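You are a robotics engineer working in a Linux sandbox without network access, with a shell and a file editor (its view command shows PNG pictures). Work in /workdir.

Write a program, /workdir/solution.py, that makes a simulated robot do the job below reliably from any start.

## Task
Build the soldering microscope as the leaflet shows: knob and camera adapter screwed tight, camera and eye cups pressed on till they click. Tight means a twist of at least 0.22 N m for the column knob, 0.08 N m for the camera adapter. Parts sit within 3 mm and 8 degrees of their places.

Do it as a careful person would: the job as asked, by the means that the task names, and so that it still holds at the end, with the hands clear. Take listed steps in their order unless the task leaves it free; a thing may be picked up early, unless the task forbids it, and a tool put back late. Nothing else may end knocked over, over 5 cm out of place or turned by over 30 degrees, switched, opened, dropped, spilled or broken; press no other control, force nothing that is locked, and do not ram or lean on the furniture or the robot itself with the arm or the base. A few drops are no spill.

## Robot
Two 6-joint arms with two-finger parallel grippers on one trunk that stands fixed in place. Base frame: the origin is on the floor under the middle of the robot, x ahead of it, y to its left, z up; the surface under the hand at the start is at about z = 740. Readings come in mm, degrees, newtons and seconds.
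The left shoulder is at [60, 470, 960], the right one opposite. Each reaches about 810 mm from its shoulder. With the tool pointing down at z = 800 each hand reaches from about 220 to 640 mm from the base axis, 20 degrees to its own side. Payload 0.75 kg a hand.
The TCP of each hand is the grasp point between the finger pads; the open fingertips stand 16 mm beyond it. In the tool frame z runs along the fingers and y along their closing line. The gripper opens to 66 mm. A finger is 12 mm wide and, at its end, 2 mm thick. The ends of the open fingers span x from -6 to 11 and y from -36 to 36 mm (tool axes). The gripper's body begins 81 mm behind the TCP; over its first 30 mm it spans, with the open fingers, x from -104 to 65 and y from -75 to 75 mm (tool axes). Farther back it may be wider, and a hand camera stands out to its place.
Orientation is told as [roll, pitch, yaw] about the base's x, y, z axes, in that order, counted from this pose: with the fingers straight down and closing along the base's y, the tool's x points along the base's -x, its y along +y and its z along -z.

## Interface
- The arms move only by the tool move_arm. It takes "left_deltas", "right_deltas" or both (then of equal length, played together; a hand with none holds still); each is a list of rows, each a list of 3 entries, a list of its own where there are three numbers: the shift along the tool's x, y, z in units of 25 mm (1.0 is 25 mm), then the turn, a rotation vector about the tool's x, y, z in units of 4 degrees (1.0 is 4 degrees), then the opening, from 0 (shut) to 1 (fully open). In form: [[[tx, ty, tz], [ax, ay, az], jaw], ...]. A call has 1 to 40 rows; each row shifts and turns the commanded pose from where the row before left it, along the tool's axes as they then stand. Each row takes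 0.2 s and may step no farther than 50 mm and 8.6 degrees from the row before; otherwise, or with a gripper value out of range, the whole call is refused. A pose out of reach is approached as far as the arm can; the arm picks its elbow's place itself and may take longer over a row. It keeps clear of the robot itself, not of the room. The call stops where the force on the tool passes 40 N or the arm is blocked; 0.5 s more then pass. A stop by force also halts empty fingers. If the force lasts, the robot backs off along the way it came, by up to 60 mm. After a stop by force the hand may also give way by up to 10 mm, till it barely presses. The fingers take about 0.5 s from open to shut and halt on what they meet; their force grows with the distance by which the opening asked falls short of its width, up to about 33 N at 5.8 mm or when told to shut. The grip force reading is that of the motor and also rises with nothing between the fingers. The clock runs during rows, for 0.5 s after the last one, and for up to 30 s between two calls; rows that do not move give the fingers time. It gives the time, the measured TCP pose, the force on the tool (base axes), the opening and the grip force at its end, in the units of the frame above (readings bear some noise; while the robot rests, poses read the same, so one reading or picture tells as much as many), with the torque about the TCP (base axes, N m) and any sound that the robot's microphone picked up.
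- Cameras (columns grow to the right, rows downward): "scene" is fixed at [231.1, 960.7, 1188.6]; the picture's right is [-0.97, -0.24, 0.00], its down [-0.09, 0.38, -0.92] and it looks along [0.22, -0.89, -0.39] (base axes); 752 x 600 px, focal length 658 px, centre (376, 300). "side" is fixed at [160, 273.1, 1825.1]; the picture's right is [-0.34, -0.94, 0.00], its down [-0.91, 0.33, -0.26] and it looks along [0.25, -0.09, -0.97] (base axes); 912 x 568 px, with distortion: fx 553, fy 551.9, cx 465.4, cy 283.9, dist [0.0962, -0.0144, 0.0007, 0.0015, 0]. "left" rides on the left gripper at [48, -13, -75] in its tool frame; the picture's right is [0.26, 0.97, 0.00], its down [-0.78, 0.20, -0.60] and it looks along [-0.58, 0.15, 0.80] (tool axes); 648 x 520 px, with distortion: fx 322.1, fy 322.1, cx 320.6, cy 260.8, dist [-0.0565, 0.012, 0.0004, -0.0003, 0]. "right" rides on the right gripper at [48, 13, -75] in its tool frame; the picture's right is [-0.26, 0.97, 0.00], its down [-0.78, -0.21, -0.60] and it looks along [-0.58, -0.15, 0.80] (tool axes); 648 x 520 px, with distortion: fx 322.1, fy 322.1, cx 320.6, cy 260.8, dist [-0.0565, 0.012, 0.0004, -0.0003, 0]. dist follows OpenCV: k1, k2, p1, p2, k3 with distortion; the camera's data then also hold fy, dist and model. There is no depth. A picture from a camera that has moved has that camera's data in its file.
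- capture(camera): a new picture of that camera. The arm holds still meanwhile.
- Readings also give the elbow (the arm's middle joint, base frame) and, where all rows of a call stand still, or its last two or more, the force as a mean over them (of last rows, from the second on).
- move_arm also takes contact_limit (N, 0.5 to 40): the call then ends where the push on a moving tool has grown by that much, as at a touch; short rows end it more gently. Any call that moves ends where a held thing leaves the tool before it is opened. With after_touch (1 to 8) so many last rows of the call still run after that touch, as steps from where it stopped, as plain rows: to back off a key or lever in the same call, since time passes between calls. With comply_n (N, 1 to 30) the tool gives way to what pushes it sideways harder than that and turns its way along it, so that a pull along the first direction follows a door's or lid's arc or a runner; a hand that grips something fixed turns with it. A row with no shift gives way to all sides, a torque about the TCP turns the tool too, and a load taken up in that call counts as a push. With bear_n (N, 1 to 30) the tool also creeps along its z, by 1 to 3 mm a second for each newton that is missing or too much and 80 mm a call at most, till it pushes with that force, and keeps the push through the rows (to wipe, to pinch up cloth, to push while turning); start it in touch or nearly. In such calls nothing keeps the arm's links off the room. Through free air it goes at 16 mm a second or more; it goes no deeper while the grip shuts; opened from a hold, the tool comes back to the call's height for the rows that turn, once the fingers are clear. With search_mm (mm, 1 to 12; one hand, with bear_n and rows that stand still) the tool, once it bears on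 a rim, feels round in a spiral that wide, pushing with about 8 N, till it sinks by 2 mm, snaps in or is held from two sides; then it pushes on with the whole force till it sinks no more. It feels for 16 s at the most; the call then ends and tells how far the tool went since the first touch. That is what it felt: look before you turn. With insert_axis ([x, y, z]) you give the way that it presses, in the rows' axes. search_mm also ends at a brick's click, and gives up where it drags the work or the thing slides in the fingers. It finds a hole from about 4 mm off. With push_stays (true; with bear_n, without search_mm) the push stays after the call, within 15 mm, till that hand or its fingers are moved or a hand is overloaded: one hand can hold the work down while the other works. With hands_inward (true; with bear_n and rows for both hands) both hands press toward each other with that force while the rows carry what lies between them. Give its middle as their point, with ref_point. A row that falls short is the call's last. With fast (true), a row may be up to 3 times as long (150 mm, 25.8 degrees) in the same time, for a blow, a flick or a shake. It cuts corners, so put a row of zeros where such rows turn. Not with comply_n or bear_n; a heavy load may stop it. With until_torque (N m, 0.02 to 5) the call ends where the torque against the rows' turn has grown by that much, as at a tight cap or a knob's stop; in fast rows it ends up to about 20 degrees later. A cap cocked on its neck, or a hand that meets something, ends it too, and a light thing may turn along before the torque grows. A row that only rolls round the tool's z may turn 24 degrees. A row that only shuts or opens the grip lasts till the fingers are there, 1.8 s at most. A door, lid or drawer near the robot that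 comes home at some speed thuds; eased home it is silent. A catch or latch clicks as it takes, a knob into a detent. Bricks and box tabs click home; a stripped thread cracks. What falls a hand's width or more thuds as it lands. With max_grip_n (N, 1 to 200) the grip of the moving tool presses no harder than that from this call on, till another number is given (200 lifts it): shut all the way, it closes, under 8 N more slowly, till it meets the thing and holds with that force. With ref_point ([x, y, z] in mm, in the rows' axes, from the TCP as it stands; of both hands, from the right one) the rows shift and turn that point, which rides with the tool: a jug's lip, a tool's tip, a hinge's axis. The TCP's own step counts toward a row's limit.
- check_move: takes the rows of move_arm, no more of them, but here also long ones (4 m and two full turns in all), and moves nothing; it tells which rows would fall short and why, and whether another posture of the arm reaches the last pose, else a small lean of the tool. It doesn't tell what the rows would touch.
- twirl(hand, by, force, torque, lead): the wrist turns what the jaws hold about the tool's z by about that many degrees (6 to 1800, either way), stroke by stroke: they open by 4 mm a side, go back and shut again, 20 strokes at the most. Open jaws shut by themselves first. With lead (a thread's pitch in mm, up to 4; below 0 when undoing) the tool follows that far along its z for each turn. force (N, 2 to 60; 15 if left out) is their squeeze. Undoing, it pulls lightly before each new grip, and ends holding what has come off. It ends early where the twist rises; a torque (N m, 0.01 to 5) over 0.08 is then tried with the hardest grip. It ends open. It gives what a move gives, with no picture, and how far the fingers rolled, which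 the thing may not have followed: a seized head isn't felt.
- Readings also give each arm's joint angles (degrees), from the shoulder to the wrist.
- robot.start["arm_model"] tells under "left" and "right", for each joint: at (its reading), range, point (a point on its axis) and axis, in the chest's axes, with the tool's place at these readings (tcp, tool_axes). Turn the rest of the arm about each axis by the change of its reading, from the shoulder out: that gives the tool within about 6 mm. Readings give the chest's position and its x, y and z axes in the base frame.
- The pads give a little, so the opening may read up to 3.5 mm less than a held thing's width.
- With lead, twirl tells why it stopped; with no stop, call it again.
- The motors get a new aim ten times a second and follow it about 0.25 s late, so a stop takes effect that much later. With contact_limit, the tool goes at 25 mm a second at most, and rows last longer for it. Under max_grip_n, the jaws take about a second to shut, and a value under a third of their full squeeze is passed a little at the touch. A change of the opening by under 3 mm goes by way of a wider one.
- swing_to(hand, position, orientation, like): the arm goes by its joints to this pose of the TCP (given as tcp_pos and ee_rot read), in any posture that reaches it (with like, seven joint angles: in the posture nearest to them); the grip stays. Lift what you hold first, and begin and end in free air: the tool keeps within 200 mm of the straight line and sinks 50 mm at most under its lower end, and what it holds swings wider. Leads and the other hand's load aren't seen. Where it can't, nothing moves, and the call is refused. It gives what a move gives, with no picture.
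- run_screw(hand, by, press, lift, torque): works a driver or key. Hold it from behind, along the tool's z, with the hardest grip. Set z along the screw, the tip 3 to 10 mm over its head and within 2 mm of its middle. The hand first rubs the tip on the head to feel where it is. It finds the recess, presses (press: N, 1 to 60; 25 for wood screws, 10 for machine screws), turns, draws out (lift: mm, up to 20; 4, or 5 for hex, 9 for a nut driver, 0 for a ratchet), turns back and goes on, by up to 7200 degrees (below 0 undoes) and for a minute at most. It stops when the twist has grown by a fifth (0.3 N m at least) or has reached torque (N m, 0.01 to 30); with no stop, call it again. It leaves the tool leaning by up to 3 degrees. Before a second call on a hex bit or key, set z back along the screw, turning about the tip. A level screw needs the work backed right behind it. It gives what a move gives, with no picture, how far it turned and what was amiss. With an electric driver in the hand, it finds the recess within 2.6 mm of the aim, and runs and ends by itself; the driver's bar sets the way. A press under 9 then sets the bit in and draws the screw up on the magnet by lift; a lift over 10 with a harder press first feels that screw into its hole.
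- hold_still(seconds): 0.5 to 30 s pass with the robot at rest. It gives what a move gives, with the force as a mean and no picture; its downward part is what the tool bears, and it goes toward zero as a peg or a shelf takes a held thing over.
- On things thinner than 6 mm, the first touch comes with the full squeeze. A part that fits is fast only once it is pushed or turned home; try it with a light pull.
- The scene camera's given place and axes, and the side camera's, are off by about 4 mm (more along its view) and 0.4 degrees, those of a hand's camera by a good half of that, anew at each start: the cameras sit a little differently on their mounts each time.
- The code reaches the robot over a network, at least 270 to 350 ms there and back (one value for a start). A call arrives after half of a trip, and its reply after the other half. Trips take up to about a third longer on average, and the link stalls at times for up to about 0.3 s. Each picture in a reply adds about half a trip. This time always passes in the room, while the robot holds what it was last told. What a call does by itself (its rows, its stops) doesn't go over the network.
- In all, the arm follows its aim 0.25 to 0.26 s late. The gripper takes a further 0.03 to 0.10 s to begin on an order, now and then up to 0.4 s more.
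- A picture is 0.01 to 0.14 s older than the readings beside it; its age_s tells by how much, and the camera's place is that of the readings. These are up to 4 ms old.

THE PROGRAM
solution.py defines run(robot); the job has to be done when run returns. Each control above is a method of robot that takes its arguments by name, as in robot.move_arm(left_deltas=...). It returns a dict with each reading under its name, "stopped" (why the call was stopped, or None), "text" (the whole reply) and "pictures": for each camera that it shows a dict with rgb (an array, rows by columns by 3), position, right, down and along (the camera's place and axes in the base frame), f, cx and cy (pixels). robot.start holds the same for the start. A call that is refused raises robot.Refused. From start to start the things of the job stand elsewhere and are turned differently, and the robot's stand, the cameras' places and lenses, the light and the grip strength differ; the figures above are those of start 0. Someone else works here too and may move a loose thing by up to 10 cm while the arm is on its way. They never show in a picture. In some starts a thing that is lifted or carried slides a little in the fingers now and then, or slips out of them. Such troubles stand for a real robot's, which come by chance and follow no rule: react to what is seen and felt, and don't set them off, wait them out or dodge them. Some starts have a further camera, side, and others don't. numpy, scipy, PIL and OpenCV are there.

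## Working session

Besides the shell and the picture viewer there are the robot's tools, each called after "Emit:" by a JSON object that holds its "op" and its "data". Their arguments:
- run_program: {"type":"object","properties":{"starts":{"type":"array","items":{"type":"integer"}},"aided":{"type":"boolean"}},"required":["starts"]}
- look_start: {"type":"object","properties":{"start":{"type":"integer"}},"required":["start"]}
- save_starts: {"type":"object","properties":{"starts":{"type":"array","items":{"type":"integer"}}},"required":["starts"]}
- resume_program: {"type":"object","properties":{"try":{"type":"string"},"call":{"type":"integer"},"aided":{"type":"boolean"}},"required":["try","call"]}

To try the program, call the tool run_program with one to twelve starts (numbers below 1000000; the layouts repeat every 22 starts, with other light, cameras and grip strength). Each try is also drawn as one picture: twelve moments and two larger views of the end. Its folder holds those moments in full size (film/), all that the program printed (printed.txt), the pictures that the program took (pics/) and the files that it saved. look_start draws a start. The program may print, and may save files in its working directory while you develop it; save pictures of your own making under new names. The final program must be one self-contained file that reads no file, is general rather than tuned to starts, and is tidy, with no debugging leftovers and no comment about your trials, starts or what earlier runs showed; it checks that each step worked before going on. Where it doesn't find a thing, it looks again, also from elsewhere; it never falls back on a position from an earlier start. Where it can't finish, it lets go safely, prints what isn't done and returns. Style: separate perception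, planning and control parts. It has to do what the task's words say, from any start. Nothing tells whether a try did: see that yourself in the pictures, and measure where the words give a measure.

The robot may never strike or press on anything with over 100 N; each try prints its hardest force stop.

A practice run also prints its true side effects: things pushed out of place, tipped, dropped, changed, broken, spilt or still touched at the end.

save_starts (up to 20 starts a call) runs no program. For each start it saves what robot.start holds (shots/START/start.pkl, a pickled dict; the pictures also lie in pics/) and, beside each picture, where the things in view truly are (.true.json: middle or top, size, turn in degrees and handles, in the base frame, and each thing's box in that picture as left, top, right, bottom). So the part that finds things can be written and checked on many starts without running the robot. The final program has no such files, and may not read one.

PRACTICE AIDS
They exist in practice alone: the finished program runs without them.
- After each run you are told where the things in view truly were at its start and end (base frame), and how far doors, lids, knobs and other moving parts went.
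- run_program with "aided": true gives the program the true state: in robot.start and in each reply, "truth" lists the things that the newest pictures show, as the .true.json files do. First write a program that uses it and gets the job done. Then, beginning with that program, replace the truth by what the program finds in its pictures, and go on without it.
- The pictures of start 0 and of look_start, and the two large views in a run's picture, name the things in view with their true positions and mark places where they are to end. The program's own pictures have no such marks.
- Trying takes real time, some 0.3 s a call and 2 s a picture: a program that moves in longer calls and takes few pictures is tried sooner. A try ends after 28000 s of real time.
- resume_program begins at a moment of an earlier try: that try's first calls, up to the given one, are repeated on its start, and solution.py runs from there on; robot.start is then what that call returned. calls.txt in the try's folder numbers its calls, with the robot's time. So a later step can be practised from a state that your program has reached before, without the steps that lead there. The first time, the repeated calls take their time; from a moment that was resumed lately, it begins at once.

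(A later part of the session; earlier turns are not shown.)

View /workdir/view/a.png

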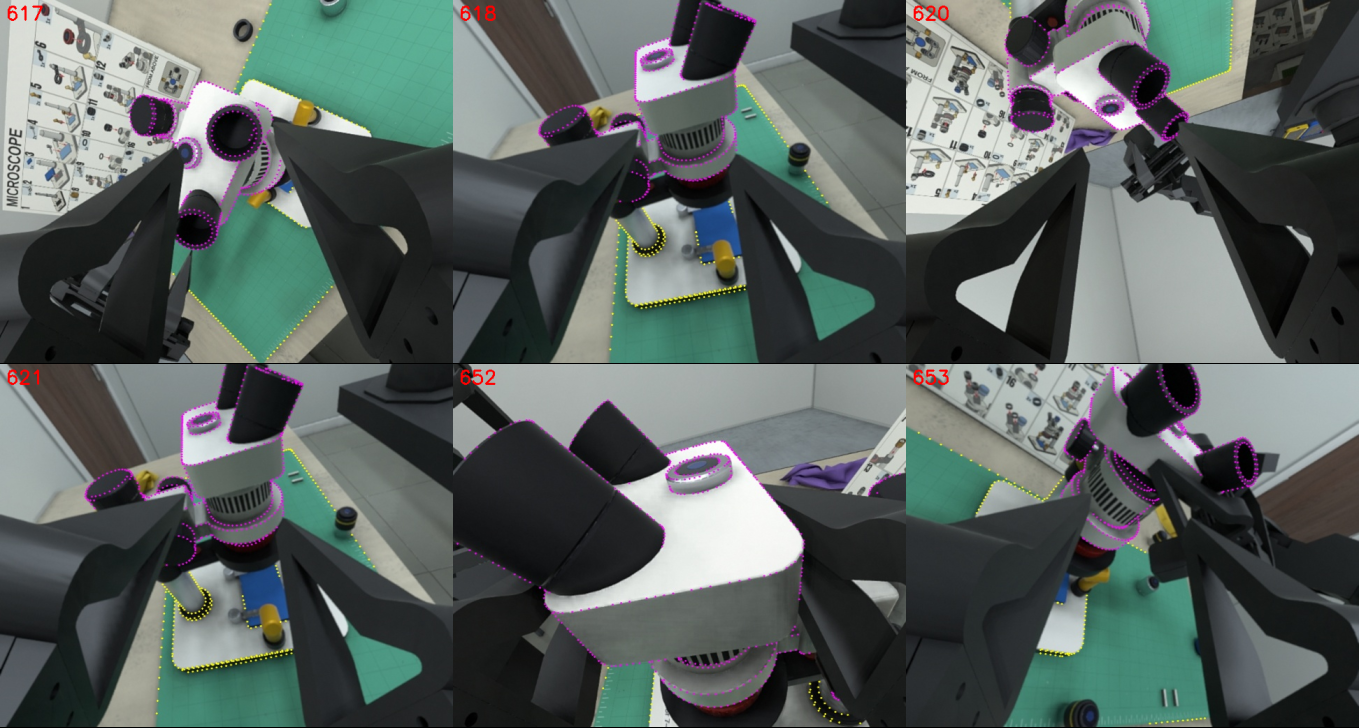

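```bash
cd /workdir; wc -l src/*.py; cat src/head.py src/a_geometry.py src/b_models.py
```

```text
   365 src/a_geometry.py
   306 src/b_models.py
   506 src/c_vision.py
   363 src/d_detect.py
   126 src/e_paths.py
   381 src/f_grasps.py
   200 src/g_control.py
   203 src/h_scene.py
    12 src/head.py
   143 src/i_handling.py
   270 src/j_fitting.py
   135 src/k_job.py
  3010 total
"""Builds the soldering microscope of the leaflet with two arms."""

import copy
import functools
import itertools
import math

import cv2
import numpy as np
from scipy.ndimage import map_coordinates
from scipy.sparse.csgraph import dijkstra
from scipy.spatial import ConvexHull
# ======================================================================================
# Geometry: poses, solids and the arm's kinematics
# ======================================================================================

UP = np.array([0.0, 0.0, 1.0])


def rot_x(deg):
    c, s = math.cos(math.radians(deg)), math.sin(math.radians(deg))
    return np.array([[1, 0, 0], [0, c, -s], [0, s, c]])


def rot_y(deg):
    c, s = math.cos(math.radians(deg)), math.sin(math.radians(deg))
    return np.array([[c, 0, s], [0, 1, 0], [-s, 0, c]])


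def rot_z(deg):
    c, s = math.cos(math.radians(deg)), math.sin(math.radians(deg))
    return np.array([[c, -s, 0], [s, c, 0], [0, 0, 1]])


def turns_about(axis, degrees):
    """Rotation matrices about one axis by many angles."""
    x, y, z = axis
    cross, angles = np.array([[0, -z, y], [z, 0, -x], [-y, x, 0]]), np.radians(degrees)[..., None, None]
    return np.eye(3) + np.sin(angles) * cross + (1 - np.cos(angles)) * (cross @ cross)


def rot_vec(vector):
    """Rotation matrix of a rotation vector in degrees."""
    return cv2.Rodrigues(np.radians(np.asarray(vector, float)))[0]


def vec_of(rotation):
    """Rotation vector in degrees of a rotation matrix."""
    return np.degrees(cv2.Rodrigues(np.ascontiguousarray(rotation, float))[0].ravel())


def unit(v):
    v = np.asarray(v, float)
    return v / np.maximum(np.linalg.norm(v, axis=-1, keepdims=True), 1e-12)


def norm(v):
    return float(np.linalg.norm(v))


def angle_between(a, b):
    return math.degrees(math.acos(np.clip(unit(a) @ unit(b), -1, 1)))


def wrap(deg, period=360.0):
    return (deg + period / 2) % period - period / 2


def swing(a, b):
    """Smallest rotation that takes direction a to direction b."""
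    axis = np.cross(a, b)
    if norm(axis) < 1e-9:
        axis = np.cross(a, [0.6, 0.8, 0.013])
    return rot_vec(unit(axis) * angle_between(a, b))


def pose(position=(0, 0, 0), rotation=None):
    T = np.eye(4)
    T[:3, 3] = position
    if rotation is not None:
        T[:3, :3] = rotation
    return T


def inverse(T):
    return pose(-T[:3, :3].T @ T[:3, 3], T[:3, :3].T)


def apply(T, points):
    return np.asarray(points, float) @ T[:3, :3].T + T[:3, 3]


def carried(poses, points):
    """Some points as each of many poses places them: (poses, points, 3)."""
    return np.c_[points, np.ones(len(points))].astype(np.float32) @ poses[:, :3].transpose(0, 2, 1).astype(np.float32)


def shifted(T, offset):
    return pose(T[:3, 3] + offset, T[:3, :3])


def nudged(T, twist):
    """T shifted by twist[:3] (mm) and turned about its origin by twist[3:] (degrees), base axes."""
    return pose(T[:3, 3] + twist[:3], rot_vec(twist[3:6]) @ T[:3, :3])


def twist_between(A, B):
    """The twist that nudges pose A to pose B."""
    return np.r_[B[:3, 3] - A[:3, 3], vec_of(B[:3, :3] @ A[:3, :3].T)]


def turned_about(T, point, rotation):
    return pose(point + rotation @ (T[:3, 3] - point), rotation @ T[:3, :3])


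def yaw_of(T):
    return math.degrees(math.atan2(T[1, 0] - T[0, 1], T[0, 0] + T[1, 1]))


def tube(r, z0, z1, colour, bore=0.0, at=(0, 0, 0), turn=None, top=None):
    """A cylinder or tube along z of a frame placed by `at` and `turn`."""
    frame = pose(at, turn) @ pose((0, 0, (z0 + z1) / 2))
    return [(False, frame, (r, bore, (z1 - z0) / 2), colour, top or colour)]


def box(x, y, z, colour, at=(0, 0, 0), turn=None, top=None):
    """A box that spans the ranges x, y and z of a frame placed by `at` and `turn`."""
    spans = np.array([x, y, z], float)
    frame = pose(at, turn) @ pose(spans.mean(1))
    return [(True, frame, np.abs(spans[:, 1] - spans[:, 0]) / 2, colour, top or colour)]


def slab(x, y, z, r, colour, top=None):
    """A box whose upright edges are rounded."""
    pieces = box((x[0] + r, x[1] - r), y, z, colour, top=top)
    pieces += box(x, (y[0] + r, y[1] - r), z, colour, top=top)
    for cx in (x[0] + r, x[1] - r):
        for cy in (y[0] + r, y[1] - r):
            pieces += tube(r, z[0], z[1], colour, at=(cx, cy, 0), top=top)
    return pieces


class Solid:
    """A union of boxes and tubes, with the colours of their sides and tops."""

    def __init__(self, is_box, frames, sizes, sides, tops):
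        self.is_box, self.frames, self.sizes = is_box, frames, sizes
        self.sides, self.tops = sides, tops
        self.half = np.where(is_box[:, None], sizes, sizes[:, [0, 0, 2]])
        self.reach = np.where(is_box, np.linalg.norm(sizes, axis=1), np.hypot(sizes[:, 0], sizes[:, 2]))

    @staticmethod
    def of(pieces):
        columns = list(zip(*pieces))
        return Solid(np.array(columns[0], bool), *(np.array(c, float) for c in columns[1:]))

    @staticmethod
    def union(solids):
        return Solid(*(np.concatenate(c) for c in zip(*(s.columns() for s in solids))))

    def columns(self):
        return self.is_box, self.frames, self.sizes, self.sides, self.tops

    def __len__(self):
        return len(self.is_box)

    def placed(self, T):
        return Solid(self.is_box, T @ self.frames, self.sizes, self.sides, self.tops)

    def subset(self, keep):
        return Solid(*(c[keep] for c in self.columns()))

    def bounding_planes(self):
        """For each piece, the planes of the box round it."""
        normals = np.concatenate([self.frames[:, :3, :3], -self.frames[:, :3, :3]], 2).transpose(0, 2, 1)
        offsets = -np.einsum("mpi,mi->mp", normals, self.frames[:, :3, 3]) - np.tile(self.half, 2)
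        return list(np.concatenate([normals, offsets[..., None]], 2))

    def local(self, points):
        """Points in the frame of each piece: (pieces, points, 3)."""
        return (points[None] - self.frames[:, None, :3, 3]) @ self.frames[:, :3, :3]

    def piece_distances(self, points):
        """Signed distance of each point from each piece: (pieces, points)."""
        p = np.abs(self.local(points))
        gap = p - self.sizes[:, None]
        round_ = ~self.is_box
        radius = np.hypot(p[round_, :, 0], p[round_, :, 1])
        bore = self.sizes[round_, 1:2]
        gap[round_, :, 0] = radius - self.sizes[round_, 0:1]
        gap[round_, :, 1] = np.where(bore > 0, bore - radius, -1e3)
        outside = np.maximum(gap, 0)
        return np.sqrt(np.einsum("mnk,mnk->mn", outside, outside)) + np.minimum(gap.max(2), 0)

    def distance(self, points, limit=60.0):
        """Signed distance of each point from the solid, cut off at limit."""
        low, high = points.min(0), points.max(0)
        extent = np.einsum("mij,mj->mi", np.abs(self.frames[:, :3, :3]), self.half) + limit
        centres = self.frames[:, :3, 3]
        near = ((centres + extent > low) & (centres - extent < high)).all(1)
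        if not near.any():
            return np.full(len(points), limit)
        return np.minimum(self.subset(near).piece_distances(points).min(0), limit)

    def cast(self, origin, rays):
        """First hit of unit rays: depth (inf for none), piece and outward normal."""
        count = len(rays)
        depth, piece, normal = np.full(count, np.inf), np.full(count, -1), np.zeros((count, 3))
        towards = self.frames[:, :3, 3] - origin
        ahead = towards @ rays.T
        miss = (towards ** 2).sum(1)[:, None] - ahead ** 2
        m, n = np.nonzero((miss < self.reach[:, None] ** 2) & (ahead > -self.reach[:, None]))
        if not len(m):
            return depth, piece, normal
        axes = self.frames[m, :3, :3]
        o = np.einsum("mi,mij->mj", -towards, self.frames[:, :3, :3])[m]
        d = np.einsum("ni,nij->nj", rays[n], axes)
        d[np.abs(d) < 1e-9] = 1e-9
        size, is_box = self.sizes[m], self.is_box[m]
        margin = size / np.abs(d)
        enter, leave = -o / d - margin, -o / d + margin
        a = d[:, 0] ** 2 + d[:, 1] ** 2
        middle = -(o[:, 0] * d[:, 0] + o[:, 1] * d[:, 1]) / a
        closest = o[:, 0] ** 2 + o[:, 1] ** 2 - a * middle ** 2
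        outer = np.sqrt(np.maximum(size[:, 0] ** 2 - closest, 0) / a)
        inner = np.sqrt(np.maximum(size[:, 1] ** 2 - closest, 0) / a)
        enter[~is_box, :2] = (middle - outer)[~is_box, None]
        leave[~is_box, :2] = (middle + outer)[~is_box, None]
        face, t = enter.argmax(1), enter.max(1)
        in_bore = ~is_box & (np.abs(t - middle) < inner)
        t = np.where(in_bore, middle + inner, t)
        hit = np.nonzero((t < leave.min(1)) & (t > 1.0))[0]
        hit = hit[np.argsort(-t[hit])]
        chosen = np.full(count, -1)
        chosen[n[hit]] = hit
        seen = chosen >= 0
        k = chosen[seen]
        local = -np.sign(d[k]) * np.eye(3)[face[k]]
        curved = ~is_box[k] & ((face[k] < 2) | in_bore[k])
        radial = unit((o[k] + d[k] * t[k, None]) * [1, 1, 0]) * np.where(in_bore[k], -1, 1)[:, None]
        local[curved] = radial[curved]
        depth[seen], piece[seen] = t[k], m[k]
        normal[seen] = np.einsum("nij,nj->ni", axes[k], local)
        return depth, piece, normal

    def outline(self, eye, spacings):
        """Points on the edges and, seen from eye, on the contours: piece, scaled place, tangent."""
        pieces, places, tangents = [], [], []

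        def add(index, place, tangent):
            pieces.append(np.full(len(place), index))
            places.append(place)
            tangents.append(np.broadcast_to(tangent, place.shape))

        def along(half, spacing):
            count = int(np.clip(2 * half / spacing, 1, 60))
            return (np.arange(count) + 0.5) / count * 2 - 1

        eyes = self.local(np.asarray(eye)[None])[:, 0]
        for index, (is_box, size, spacing) in enumerate(zip(self.is_box, self.sizes, spacings)):
            if is_box:
                for axis in range(3):
                    if size[axis] < spacing / 2:
                        continue
                    run = along(size[axis], spacing)
                    place = np.empty((4, len(run), 3))
                    place[:, :, axis] = run
                    place[:, :, (axis + 1) % 3] = [[1], [1], [-1], [-1]]
                    place[:, :, (axis + 2) % 3] = [[1], [-1], [1], [-1]]
                    add(index, place.reshape(-1, 3), np.eye(3)[axis])
                continue
            for share in (1.0, size[1] / size[0])[:1 + int(size[1] > 0)]:
                count = int(np.clip(2 * math.pi * size[0] * share / spacing, 10, 72))
                turn = np.arange(count) * (2 * math.pi / count)
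                c, s = np.cos(turn), np.sin(turn)
                for end in (1.0, -1.0) if size[2] > 0.3 else (1.0,):
                    add(index, np.stack([c * share, s * share, 0 * c + end], 1), np.stack([-s, c, 0 * c], 1))
            distance = math.hypot(*eyes[index, :2])
            if distance > size[0] and size[2] > spacing / 3:
                run = along(size[2], spacing)
                for sign in (1, -1):
                    turn = math.atan2(eyes[index, 1], eyes[index, 0]) + sign * math.acos(size[0] / distance)
                    add(index, np.stack([0 * run + math.cos(turn), 0 * run + math.sin(turn), run], 1), UP)
        return np.concatenate(pieces), np.concatenate(places), np.concatenate(tangents)

    def points_at(self, piece, place):
        frames = self.frames[piece]
        return np.einsum("nij,nj->ni", frames[:, :3, :3], place * self.half[piece]) + frames[:, :3, 3]

    def skin(self, spacing):
        """Points spread over the edges and flanks of the solid."""
        points = [self.points_at(*self.outline(eye, [spacing] * len(self))[:2])
                  for eye in ([900, 0, 0], [0, 900, 0], [640, 640, 0], [640, -640, 0])]
        points = np.concatenate(points)
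        points = points[self.distance(points) > -0.3]
        return points[np.unique(np.round(points / (0.7 * spacing)), axis=0, return_index=True)[1]]


class Field:
    """The distance from solids, up to 25 mm, on a grid, for rating many poses at once."""

    def __init__(self, low, high, cell):
        self.low, self.cell = np.array(low, np.float32), cell
        self.grid = np.full(np.ceil((high - self.low) / cell).astype(int), 125, np.int8)

    def plus(self, solid):
        """This field with a further solid in it."""
        field = copy.deepcopy(self)
        extents = np.einsum("mij,mj->mi", np.abs(solid.frames[:, :3, :3]), solid.half) + 25
        for index, (centre, extent) in enumerate(zip(solid.frames[:, :3, 3], extents)):
            first, last = (np.clip(np.ceil((centre + sign * extent - self.low) / self.cell), 0, self.grid.shape).astype(int)
                           for sign in (-1, 1))
            for x in range(first[0], last[0], 16):
                window = np.s_[x:min(x + 16, last[0]), first[1]:last[1], first[2]:last[2]]
                cells = np.mgrid[window]
                distances = solid.subset([index]).piece_distances(cells.reshape(3, -1).T * self.cell + self.low)
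                field.grid[window] = np.clip(np.rint(5 * distances.reshape(cells.shape[1:])), -100, field.grid[window])
        return field

    def coarse(self, points):
        cells = ((points - self.low) / self.cell + 0.5).astype(np.int32)
        return self.grid.take(np.ravel_multi_index(np.moveaxis(cells, -1, 0), self.grid.shape, mode="clip")) / np.float32(5)

    def fine(self, points):
        cells = np.moveaxis((points - self.low) / self.cell, -1, 0)
        return map_coordinates(self.grid, cells, np.float32, order=1, mode="nearest") / 5


HANDS = ("left", "right")
SIDE = {"left": 1.0, "right": -1.0}
OTHER = {"left": "right", "right": "left"}
TOOL_DOWN = np.diag([-1.0, 1.0, -1.0])
UPPER_ARM, FOREARM, WRIST_TO_TCP = np.array([60.0, 0.0, 300.0]), 300.0, 199.7
JOINT_LOW = np.array([-175.0, -104.0, 2.0, -175.0, -105.0, -175.0])
JOINT_HIGH = np.array([175.0, 70.0, 178.0, 175.0, 126.0, 175.0])


def shoulder(hand):
    return np.array([60.0, 470.0 * SIDE[hand], 960.0])


def chain(hand, q):
    """Tool pose, a point on each joint's axis and each axis, for one set of joint angles or many."""
    about_z, about_y = turns_about(-SIDE[hand] * UP, q[..., [0, 3, 5]]), turns_about((0, 1, 0), q[..., [1, 2, 4]])
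    base = about_z[..., 0, :, :]
    upper = base @ about_y[..., 0, :, :]
    fore = upper @ about_y[..., 1, :, :]
    rolled = fore @ about_z[..., 1, :, :]
    T = np.tile(np.eye(4), q.shape[:-1] + (1, 1))
    T[..., :3, :3] = rolled @ about_y[..., 2, :, :] @ about_z[..., 2, :, :]
    elbow = shoulder(hand) + upper @ UPPER_ARM
    root, wrist = shoulder(hand) + 0 * elbow, elbow + fore[..., 2] * FOREARM
< truncated lines 367-410 >
...."""
    pieces = tube(r, z0 + bevels[0], z1 - bevels[1], colour, **place)
    for bevel, span in zip(bevels, ((z0, z0 + bevels[0] + 1), (z1 - bevels[1] - 1, z1))):
        pieces += tube(r - bevel, *span, colour, **place) if bevel else []
    return pieces


class Kind:
    """A kind of thing: its shape, the turn after which it looks alike, whether it fits upside down too, and where."""

    def __init__(self, name, pieces, period=0.0, reversible=False, mouth=(0, 0, 0)):
        self.name, self.solid, self.period, self.reversible = name, Solid.of(pieces), period, reversible
        self.mouth, self.skin = np.array(mouth, float), self.solid.skin(5.0)
        self.middle = (self.skin.min(0) + self.skin.max(0)) / 2
        self.radius = float(np.linalg.norm(self.skin - self.middle, axis=1).max())
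        a, b, c = self.solid.sizes.T
        volumes = np.where(self.solid.is_box, 4 * a * b, math.pi * (a * a - b * b)) * c
        self.centre, self.weight = volumes @ self.solid.frames[:, :3, 3] / volumes.sum(), 2e-5 * volumes.sum()

    @property
    def is_round(self):
        return self.period == 0

    def difference(self, a, b):
        """How far apart, at most, two poses put the points of the thing."""
        return np.linalg.norm(apply(a, self.skin) - apply(b, self.skin), axis=1).max()

    def rests(self):
        """The rotations in which the thing rests on a level surface, the upright one first."""
        points, downs = self.solid.skin(2.0) - self.centre, [-UP]
        hull = ConvexHull(points)
        points, facets = points[hull.vertices], hull.equations
        ring = np.array([rot_z(turn) @ rot_y(9) @ UP for turn in range(0, 360, 30)])
        for facet in facets[np.argsort(-facets[:, 3])]:
            down = facet[:3]
            if (points @ swing(UP, down) @ ring.T).max(0).min() > -facet[3] + (-0.1 if self.is_round else 0.2):
                if self.is_round:
                    down = np.array([math.hypot(*down[:2]), 0, down[2]])
                down = -np.abs(down) if self.reversible else down
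                if min(angle_between(down, other) for other in downs) > 35:
                    downs.append(down)
        return [np.eye(3)] + [swing(down, -UP) for down in downs[1:]]


def stand_pieces():
    outline, column = (BASE_X, (-BASE_Y, BASE_Y)), (COLUMN_X, 0, 0)
    pieces = slab(*outline, (MAT_TOP, 23), 17.6, BLACK) + slab(*outline, (23, BASE_TOP), 17.6, WHITE)
    pieces += box((-28.5, 28.5), (-50.5, 50.5), (BASE_TOP - 0.1, BASE_TOP + 0.02), BLACK)
    for side in (1, -1):
        pieces += tube(4, BASE_TOP, BASE_TOP + 14, MIRROR, at=(0, 69 * side, 0))
        pieces += tube(2.5, BASE_TOP, BASE_TOP + 8, MIRROR, at=(42, 34 * side, 0))
    pieces += tube(24, BASE_TOP, 33.7, BLACK, at=column) + tube(17, 33.7, 119.4, MIRROR, at=column)
    return pieces + tube(12, 119.4, 212, MIRROR, at=column) + tube(4, 212, 218.8, MIRROR, at=column)


def focus_arm_pieces():
    pieces = tube(36.9, 0.3, 17.2, WHITE, 25.3) + tube(20.9, 0, 43.4, WHITE, 12.7, at=(COLUMN_X, 0, 0))
    pieces += box((44.6, 80.7), (-18.6, 18.6), (1.6, 38.4), WHITE) + box((28, 50), (-15.9, 15.9), (1.4, 16.7), WHITE)
    for roll in (90, -90):
        pieces += drum(17.8, 27.3, 43.9, BLACK, (0, 1.2), at=(63.1, 0, 20.7), turn=rot_x(roll))
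    return pieces


def head_pieces():
    pieces = slab((-29, 29), (-51.9, 51.9), (8.7, 31.6), 10.2, WHITE) + tube(24.7, 0, 8.7, BLACK, 20.6)
    pieces += tube(11.2, 31.6, 36.8, MIRROR, at=(12, 0, 0)) + disc(7.9, 36.8, GLASS, 12)
    for side in (1, -1):
        pieces += tube(14.9, -8, 29.1, BLACK, 11.9, at=(-16.7, 33 * side, 31.6), turn=rot_y(-30))
    return pieces


MAT = Kind("mat", slab(MAT_X, (-MAT_Y, MAT_Y), (0, MAT_TOP), 8, BROWN, GREEN), period=360)
STAND = Kind("stand", stand_pieces(), period=360)
MAT_WITH_STAND = Kind("mat with stand", slab(MAT_X, (-MAT_Y, MAT_Y), (0, MAT_TOP), 8, BROWN, GREEN) + stand_pieces())
LEAFLET = Kind("leaflet", box((0, 4), (-212, 212), (0, 305), WHITE, turn=rot_y(30))
               + box((0, 180), (-212, 212), (-4, -1), WHITE), period=360)
PLATE = Kind("stage plate", box((-28, 28), (-50, 50), (0, 9), BLUE), period=180, reversible=True)
CLIP = Kind("stage clip", tube(7, 0, 10, MIRROR, 3) + tube(7.9, 9.7, 15.3, MIRROR, top=GREY) + tube(6.9, 14, 16.3, MIRROR)
            + box((-46.1, -4), (-4.4, 4.4), (5.6, 6.4), MIRROR), period=360)
LAMP_HEAD = {"at": (3.2, 0, 50.4), "turn": rot_y(118.4)}
LAMP = Kind("spot lamp", tube(12.8, 0, 15.6, BLACK, 4.6) + tube(8.9, 15.6, 43.6, YELLOW)
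            + drum(9.9, -15.6, 14.8, YELLOW, (2, 1), **LAMP_HEAD) + tube(8.5, 14.8, 14.85, MIRROR, **LAMP_HEAD), period=360)
RING_LIGHT = Kind("ring light", tube(42, 0.5, 15.4, BLACK, 23.9) + tube(19.9, 0, 23.6, BLACK, 12.7, at=(COLUMN_X, 0, 0))
                  + box((36, 83), (-13.7, 13.7), (0.5, 11.5), BLACK) + disc(5.1, 11.5, RED, 60.6),
                  period=360, mouth=(COLUMN_X, 0, 0))
LENS = Kind("guard lens", tube(22.7, 0, 10.1, BLACK) + tube(27.9, 10.1, 18.7, RED) + disc(20.9, 18.8, GLASS)
            + disc(9.3, 18.85, NAVY))
SLEEVE = Kind("spacer sleeve", tube(17.9, 0, 21.5, BRASS, 13), reversible=True)
FOCUS_ARM = Kind("focus arm", focus_arm_pieces(), period=360, mouth=(COLUMN_X, 0, 0))
WASHER = Kind("column washer", tube(18.8, 0, 3.5, BLACK, 13.1), reversible=True)
KNOB = Kind("column knob", tube(17.7, 0, 10.1, BLACK) + drum(19.8, 10.1, 23.9, BLACK, (0, 1.9)))
ZOOM = Kind("zoom body", tube(24.4, 0, 32.3, BLACK) + tube(28.9, 32.3, 69.8, WHITE) + drum(19.8, 69.8, 78, MIRROR, (0, 1.2))
            + disc(14.8, 78, GLASS) + disc(6.7, 78.05, NAVY))
HEAD = Kind("prism head", head_pieces(), period=360)
ADAPTER = Kind("camera adapter", tube(15.5, 0, 6, MIRROR, 12) + drum(15.6, 6, 32.1, MIRROR, (0, 0.7)) + disc(12, 5.9, GLASS)
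               + tube(11.5, 32.1, 37.9, BLACK) + disc(3.6, 37.9, NAVY))
CAMERA = Kind("camera", tube(16.9, 0, 7.5, BLACK, 12.2) + disc(12.2, 6.9, BLACK) + drum(22, 7, 33, BLUE, (1.5, 1.2))
              + sum((tube(22.04, z - 0.6, z + 0.6, BLACK, 21) for z in (20.2, 24.2, 28.2)), []))
EYEPIECE = Kind("eyepiece", tube(11.4, 0, 22, MIRROR) + tube(14.8, 22, 43.8, BLACK) + tube(14.85, 35.8, 38.2, YELLOW, 14)
                + drum(11.7, 43.8, 49.2, BLACK, (0, 1)) + disc(4.2, 49.2, NAVY))
CUP = Kind("eye cup", tube(17, 0, 12.9, BLACK, 12.2), reversible=True)
KIT = (PLATE, CLIP, CLIP, LAMP, LAMP, RING_LIGHT, LENS, SLEEVE, FOCUS_ARM, WASHER, KNOB, ZOOM, HEAD, ADAPTER,
       CAMERA, EYEPIECE, EYEPIECE, CUP, CUP)
TABLE = Solid.of(box((190, 1300), (-1200, 1200), (TABLE_Z - 40, TABLE_Z), WOOD))
TRUNK = Solid.of(box((-300, 195), (-610, 610), (760, 836), BLACK) + tube(60, 836, 990, BLACK, at=(60, 470, 0))
                 + tube(60, 836, 990, BLACK, at=(60, -470, 0)))


def corners(x, y, z):
    return np.array(list(itertools.product(x, y, z)), float)


def hull_points(vertices, spacing):
    """Points spread over the convex hull of some vertices, the vertices included."""
    points = []
    for a, b, c in vertices[ConvexHull(vertices).simplices]:
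        count = math.ceil(2 * max(norm(a - b), norm(b - c), norm(c - a)) / spacing)
        points += [a + (b - a) * i / count + (c - a) * j / count for i in range(count + 1) for j in range(count + 1 - i)]
    points = np.array(points)
    return np.r_[vertices, points[np.unique(np.round(points / spacing), axis=0, return_index=True)[1]]]


FULL_OPENING = 66.0
TIP_FRONT, TIP_BACK = np.array([8.38, 0.55, 17.5]), np.array([-1.59, 0.13, 16.46])
BACK_EDGE, FRONT_EDGE = np.array([-23.06, 5.91, -45.0]), np.array([16.91, 19.07, -25.0])
FINGER_HULLS = (
    np.array([TIP_FRONT, TIP_BACK, (8.4, 2, 15.5), (-1.6, 2, 15), (-25, 6, -50), (-25, 25, -50), (19, 5, -34),
              (19, 23, -34), (-22, 7, -58), (-22, 25, -58), (19, 7, -58), (19, 25, -58)]),
    np.array([(x, y, z) for y in (6, 26.5) for x, z in ((18, -34), (28, -43), (31, -49), (30, -56), (24, -62), (0, -58))]),
    corners((-17, 24), (7, 33), (-98, -59)))
BODY_BOXES = (((-30, 31), (-75, 75), (-104, -96)), ((-28, 28), (-31, 31), (-145, -104)),
              ((-106, -28), (-23, 23), (-142, -97)), ((30, 66), (-24, 24), (-96, -72)))
FINGER_SKIN = np.concatenate([hull_points(h, s) for h, s in zip(FINGER_HULLS, (5.0, 10.0, 14.0))])
BODY_SKIN = np.concatenate([hull_points(corners(*spans), 16.0) for spans in BODY_BOXES])
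FINGER_PLANES = [np.unique(ConvexHull(h).equations.round(5), axis=0) for h in FINGER_HULLS]
LINK_RADIUS = 38.0
WRIST_SKIN = np.array([rot_z(turn) @ (LINK_RADIUS, 0, z) for turn in range(0, 360, 45) for z in (-160, -185, -210)])


def both_fingers(points, opening):
    """Points of the finger on the +y side, given from its pad, for both fingers in the tool frame."""
    points = points + [0, opening / 2, 0]
    return np.r_[points, points * [1, -1, 1]]


def finger_blockers(tool, opening):
    """The fingers as convex bodies, each a set of planes in the base frame."""
    bodies = []
    for planes, side in itertools.product(FINGER_PLANES, (1, -1)):
        normals = (planes[:, :3] * [1, side, 1]) @ tool[:3, :3].T
        bodies.append(np.c_[normals, planes[:, 3] - planes[:, 1] * opening / 2 - normals @ tool[:3, 3]])
    return bodies


def link_skin(joints, axes):
    """Points on the outside of the upper arm and the forearm, from the chains of many postures."""
    skins = []
    for first, shares in ((1, np.linspace(0.7, 1, 3)), (2, np.linspace(0.1, 1, 12))):
        a, b, across = joints[:, first, None], joints[:, first + 1, None], axes[:, first, None]
        under = np.cross(unit(b - a), across)
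        skins += [a + (b - a) * shares[:, None] + LINK_RADIUS * (c * across + s * under)
                  for c, s in ((1, 0), (-1, 0), (0, 1), (0, -1), (0.7, 0.7), (-0.7, 0.7), (0.7, -0.7), (-0.7, -0.7))]
    return np.concatenate(skins, 1).astype(np.float32)


def arm_solid(hand, q, tool, opening):
    """An arm at the joint angles q with its hand at a pose; the first two pieces enclose the fingers."""
    _, elbow, wrist = chain(hand, q)[1][1:4]
    reach = opening / 2 + 33
    fingers = ((-25, 31), (-reach, reach), (-98, -30)), ((-14, 17), (10 - reach, reach - 10), (-30, 18))
    hand_ = [box(*spans, BLACK) for spans in fingers + BODY_BOXES]
    links = [tube(LINK_RADIUS, -LINK_RADIUS, norm(b - a) + past, BLACK, at=a, turn=swing(UP, b - a))
             for a, b, past in ((shoulder(hand), elbow, LINK_RADIUS), (elbow, wrist, LINK_RADIUS), (wrist, apply(tool, -140 * UP), 0))]
    return Solid.union([Solid.of(sum(hand_, [])).placed(tool), Solid.of(sum(links, []))])


def nominal_mount(hand):
    """Pose of a hand's camera in the tool frame, by design."""
    s = SIDE[hand]
    u, _, vt = np.linalg.svd(np.array([[0.256 * s, 0.9667, 0], [-0.7757, 0.2053 * s, -0.5968],
                                       [-0.5769, 0.153 * s, 0.8024]]).T)
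    return pose((47.7, -12.7 * s, -75.0), u @ vt)


def spread(shift, turn):
    """Covariance of a twist from the standard deviations of its shifts and turns."""
    return np.diag(np.r_[np.broadcast_to(shift, 3), np.broadcast_to(turn, 3)] ** 2.0 + 1e-8)


def moved_cov(cov, frame, point):
    """The covariance of a twist in a frame, as that of a twist about a point in base axes."""
    change = np.kron(np.eye(2), frame[:3, :3])
    change[:3, 3:] = np.radians(np.cross(frame[:3, :3].T, point - frame[:3, 3])).T
    return change @ cov @ change.T


def ground_height(x, y):
    """Height of the bench, the mat or the stand's base at places in the mat's frame."""
    on_mat = (x > MAT_X[0]) & (x < MAT_X[1]) & (np.abs(y) < MAT_Y)
    return np.where((x > BASE_X[0]) & (x < BASE_X[1]) & (np.abs(y) < BASE_Y), BASE_TOP, MAT_TOP * on_mat)


class Thing:
    """A thing in the room; cov is that of a twist about its middle, None if its pose is certain."""

    def __init__(self, kind, where=None, cov=None):
        self.kind, self.pose, self.cov = kind, where, cov
        self.bearer, self.riders, self.shunned, self.is_caught = None, [], [], False

    @property
    def seated(self):
        return self.bearer is not None

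    @property
    def stack(self):
        """The thing and all that bears it."""
        return [self] + (self.bearer.stack if self.seated else [])

    @property
    def solid(self):
        return self.kind.solid.placed(self.pose)

    @property
    def middle(self):
        return apply(self.pose, self.kind.middle)

    def move_to(self, where):
        for rider in self.riders:
            rider.move_to(where @ inverse(self.pose) @ rider.pose)
        self.pose = where

    def nudge(self, twist):
        self.move_to(shifted(turned_about(self.pose, self.middle, rot_vec(twist[3:])), twist[:3]))

    def seat_on(self, bearer):
        self.bearer = bearer
        bearer.riders.append(self)


def is_level(thing, mat):
    """Whether a thing stands upright or upside down, all of it on one level."""
    x, y, _ = apply(inverse(mat) @ thing.pose, thing.kind.skin).T
    return abs(thing.pose[2, 2]) > 0.999 and np.ptp(ground_height(x, y)) == 0


class World:
    """What is known about the table and the things on it."""

    def __init__(self):
        self.mat, self.stand, self.leaflet = Thing(MAT), Thing(STAND), Thing(LEAFLET)
        self.parts = [Thing(kind) for kind in KIT]
        self.clutter, self.fixtures = [], None

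    def things(self):
        return [t for t in [self.mat, self.stand, self.leaflet] + self.parts if t.pose is not None]

    def seated(self):
        return [t for t in self.parts if t.seated]

    def loose(self):
        return [t for t in self.parts if t.pose is not None and not t.seated and not t.is_caught]

    def solids(self, without=()):
        return [TABLE, TRUNK] + [t.solid for t in self.things() if t not in without]

    def obstacles(self, without=()):
        return Solid.union(self.solids(without) + self.clutter)

    def loosen(self, thing, shift=2.0):
        """Lets a loose thing's pose be fitted anew, as far as what it rests on allows."""
        level = is_level(thing, self.mat.pose)
        thing.cov = spread((shift, shift, 0.3), (0.3, 0.3, 1.5 * shift)) if level else spread((shift, shift, 0.7 * shift), 1.5 * shift)

    def steady(self, shaken):
        """Lets the stand and the seated parts be fitted anew; after a touch they may have slid or turned."""
        self.stand.cov = spread((1, 1, 0), (0, 0, 0.5)) if shaken else None
        for thing in self.seated():
            play = spread(0.3, (0.2, 0.2, 2.0 if shaken else 0.4))
            thing.cov = moved_cov(play, thing.pose @ pose(thing.kind.mouth), thing.middle)

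    def map_fixtures(self):
        fixtures = self.obstacles([self.stand, *self.parts])
        self.fixtures = Field((130, -860, TABLE_Z - 8), (850, 760, TABLE_Z + 540), 4.0).plus(fixtures)

    def field(self, without=(), further=()):
        solids = [t.solid for t in [self.stand, *self.parts] if t.pose is not None and t not in without]
        return self.fixtures.plus(Solid.union(solids + list(further)))
```

```bash
cd /workdir; cat src/k_job.py; cat solution.py; cat dev/drv.py
```

```text
# ======================================================================================
# The job: building step by step
# ======================================================================================


class Builder:
    """Takes the steps of the leaflet one by one, and tries again after a setback."""

    ATTEMPTS, STRAIGHT = 8, {FOCUS_ARM: 0.7, HEAD: 1.5, RING_LIGHT: 0.9}

    def __init__(self, robot):
        self.shop, self.steps = Workshop(robot), leaflet_steps()
        self.world, self.arms, self.handler = self.shop.world, self.shop.arms, Handler(self.shop)
        self.troubles, self.move = (Setback, robot.Refused, np.linalg.LinAlgError), None

    def plan(self, step):
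        """The next carry for a step: of the handiest part of its kind, or else of a part that is in the way."""
        things = [t for t in self.world.loose() if t.kind is step.kind]
        if not things:
            raise Setback(f"no {step.kind.name} has been found")
        moves = [min((self.shop.planner(thing).plan(step) for thing in things), key=lambda option: option[0])[1]]
        move = next(filter(None, itertools.chain(moves, (self.shop.planner(thing).make_way(step) for thing in things))), None)
        if move is None:
            raise self.handler.lose(things[0], "seems to lie where no hand can take it")
        return move

    def take_again(self, step):
        """Takes hold of a part that has caught on its thread; returns the arm."""
        thing, thing.pose = step.thing, step.goal(self.world)
        self.move = self.shop.planner(thing).in_place(HANDS, strokes=True)
        if self.move is None:
            raise Setback(f"no hand can turn the {thing.kind.name}")
        arm = self.shop.take_arm(self.move.hand)
        arm.hold = Hold(thing, self.handler.close_on(arm, self.move, lambda: self.shop.look(arm, shaken=True)), self.move.contact)
        return arm

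    def carry(self, step):
        """Carries a part for a step to its seat, by way of the bench if need be."""
        if step.thing is not None and step.thing.is_caught:
            return Fitting(self.handler, self.take_again(step), step, step.goal(self.world)).run()
        for _ in range(8):
            move = self.move = self.plan(step)
            note("==", move.thing.kind.name, move.hand, move.is_final, move.width, angle_between((move.goal @ move.grip)[:3, 2], -UP))
            arm = self.handler.pick(move)
            if arm is not None and move.is_final:
                step.thing = move.thing
                return Fitting(self.handler, arm, step, move.goal).run()
            if arm is not None:
                self.handler.set_down(arm, move.goal)
        raise Setback(f"the {step.kind.name} does not get to its place")

    def free_hands(self, step):
        """Gets the hands free after a setback; a part that is held and not fast goes back on the bench."""
        handler = self.handler
        for arm in sorted(self.arms.values(), key=lambda arm: arm.held is not None):
            if arm.held is not None and handler.is_empty(arm):
                handler.lose(arm.held, "has fallen")
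                arm.hold = None
            if arm.held is not None and not arm.held.is_caught:
                arm.relax()
                arm.glide(shifted(arm.tool, step.way_out(self.world, arm.held, 20.0)))
                self.shop.park(arm.partner)
                handler.look(arm)
                handler.set_down(arm, self.shop.planner(arm.held).put_away(arm.hand, arm.hold.place, handler.moves[arm.hand].opening))
            elif arm.jaw == 0 or arm.held is not None or self.shop.space(arm).gap(arm.q) < 5:
                handler.let_go(arm)

    def find_strays(self, step, attempt):
        """Looks for parts that went astray: round where they were, and then, if the step needs one, all over the table."""
        point, self.handler.astray = self.handler.astray, None
        if point is not None:
            self.shop.search(point, 45 * attempt)
            note("searched", [t.kind.name for t in self.world.parts if t.pose is None])
        if any(t.kind is step.kind and t.pose is None for t in self.world.parts):
            self.shop.search(None, 70 * (attempt + 1))
            note("surveyed", [t.kind.name for t in self.world.parts if t.pose is None])

    def do(self, step):
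        for attempt in range(self.ATTEMPTS):
            try:
                self.move = None
                if attempt:
                    self.free_hands(step)
                self.find_strays(step, attempt)
                return self.carry(step)
            except self.troubles as trouble:
                note("SETBACK", trouble)
                print(f"Trying again: {trouble}.")
                if self.move is not None and self.move.thing.pose is not None:
                    self.move.thing.shunned.append(self.move)
        raise Setback(f"the {step.kind.name} could not be fitted")

    def set_straight(self):
        """Turns back the parts that have swung on their seats during the work."""
        for _ in range(3):
            self.shop.review()
            swung = [step for kind, most in self.STRAIGHT.items() for step in self.steps
                     if step.kind is kind and abs(step.swing(self.world)) > most]
            note("review", FIT, [round(step.swing(self.world), 1) for step in self.steps if step.kind in self.STRAIGHT], yaws())
            if not swung:
                return
            for step in swung:
                try:
                    self.handler.straighten(step)
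                except self.troubles as trouble:
                    note("SETBACK", trouble)
                    print(f"Trying again: {trouble}.")
                    self.free_hands(step)

    def build(self):
        self.shop.take_stock()
        for step in self.steps:
            self.do(step)
        self.set_straight()

    def leave(self):
        """Lets go safely, takes the hands away and tells what is not done."""
        undone = [step for step in self.steps if step.thing is None or not step.thing.seated]
        actions = [functools.partial(self.free_hands, step) for step in undone[:1]]
        for action in actions + [functools.partial(self.shop.park, arm) for arm in self.arms.values()]:
            try:
                if self.world.fixtures is not None:
                    action()
            except self.troubles as trouble:
                print(f"While taking the hands away: {trouble}.")
        print(f"Not fitted: {', '.join(step.kind.name for step in undone)}." if undone else "The microscope is built.")


def run(robot):
    builder = Builder(robot)
    try:
        builder.build()
    except builder.troubles as trouble:
        print(f"Giving up: {trouble}.")
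    builder.leave()
import sys; sys.path.insert(0,'/workdir/dev')
from drv import *
limit(75)
def quick(b):
    b.steps[8].seat=pose((0,0,119.4)); b.steps[8].travel=92.8
    if START==7: Handler.steady=lambda *a: False
    old=Fitting.screw
    def screw(s):
        r=old(s)
        if r:
            k=s.strokes; k.last=max(k.last,k.first-30); k.go_back(); t=k.turn(14.*(START==7),3.); s.arm.stopped='test'; tell(s,'SLIPTEST',t,s.arm.torque*100,yaws(s.arm))
        return r
    Fitting.screw=screw
def run(robot):
    if START in(7,8,9): chain_(robot,[8,11,12,13,14,15,16,17,18],3,quick)
    else: chain_(robot)
from c import *
import traceback
with_overlays()
START=int(os.getcwd().split('_start')[1]) if '_start' in os.getcwd() else -1
def limit(minutes):
    old=Rec.__getattr__
    def ga(s,n):
        if n in('move_arm','capture') and time.time()-s.t0>60*minutes: raise End()
        return old(s,n)
    Rec.__getattr__=ga
def chain_(robot,which=None,attempts=4,prepare=None):
    b=Builder(Rec(robot)); b.ATTEMPTS=attempts
    try:
        b.shop.take_stock(); checkpoint(b,'stock'); note('missing',[t.kind.name for t in b.world.parts if t.pose is None])
        if prepare: prepare(b)
        for i,step in enumerate(b.steps):
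            if which is not None and i not in which: continue
            if step.on is not None and not(step.on.thing and step.on.thing.seated): continue
            try: b.do(step); checkpoint(b,f'{i}done'); note('DONE',i,step.kind.name)
            except Setback as e:
                note('GAVE UP',e)
                if i in(5,7,8): return
                b.free_hands(step)
        b.STRAIGHT={s.kind:b.STRAIGHT[s.kind] for s in [b.steps[k] for k in(8,12,5)] if s.thing and s.thing.seated}
        b.set_straight(); checkpoint(b,'alldone'); note('FINISHED'); b.leave()
    except End: note('TIME UP')
    except Exception: note('CRASH',traceback.format_exc())
```

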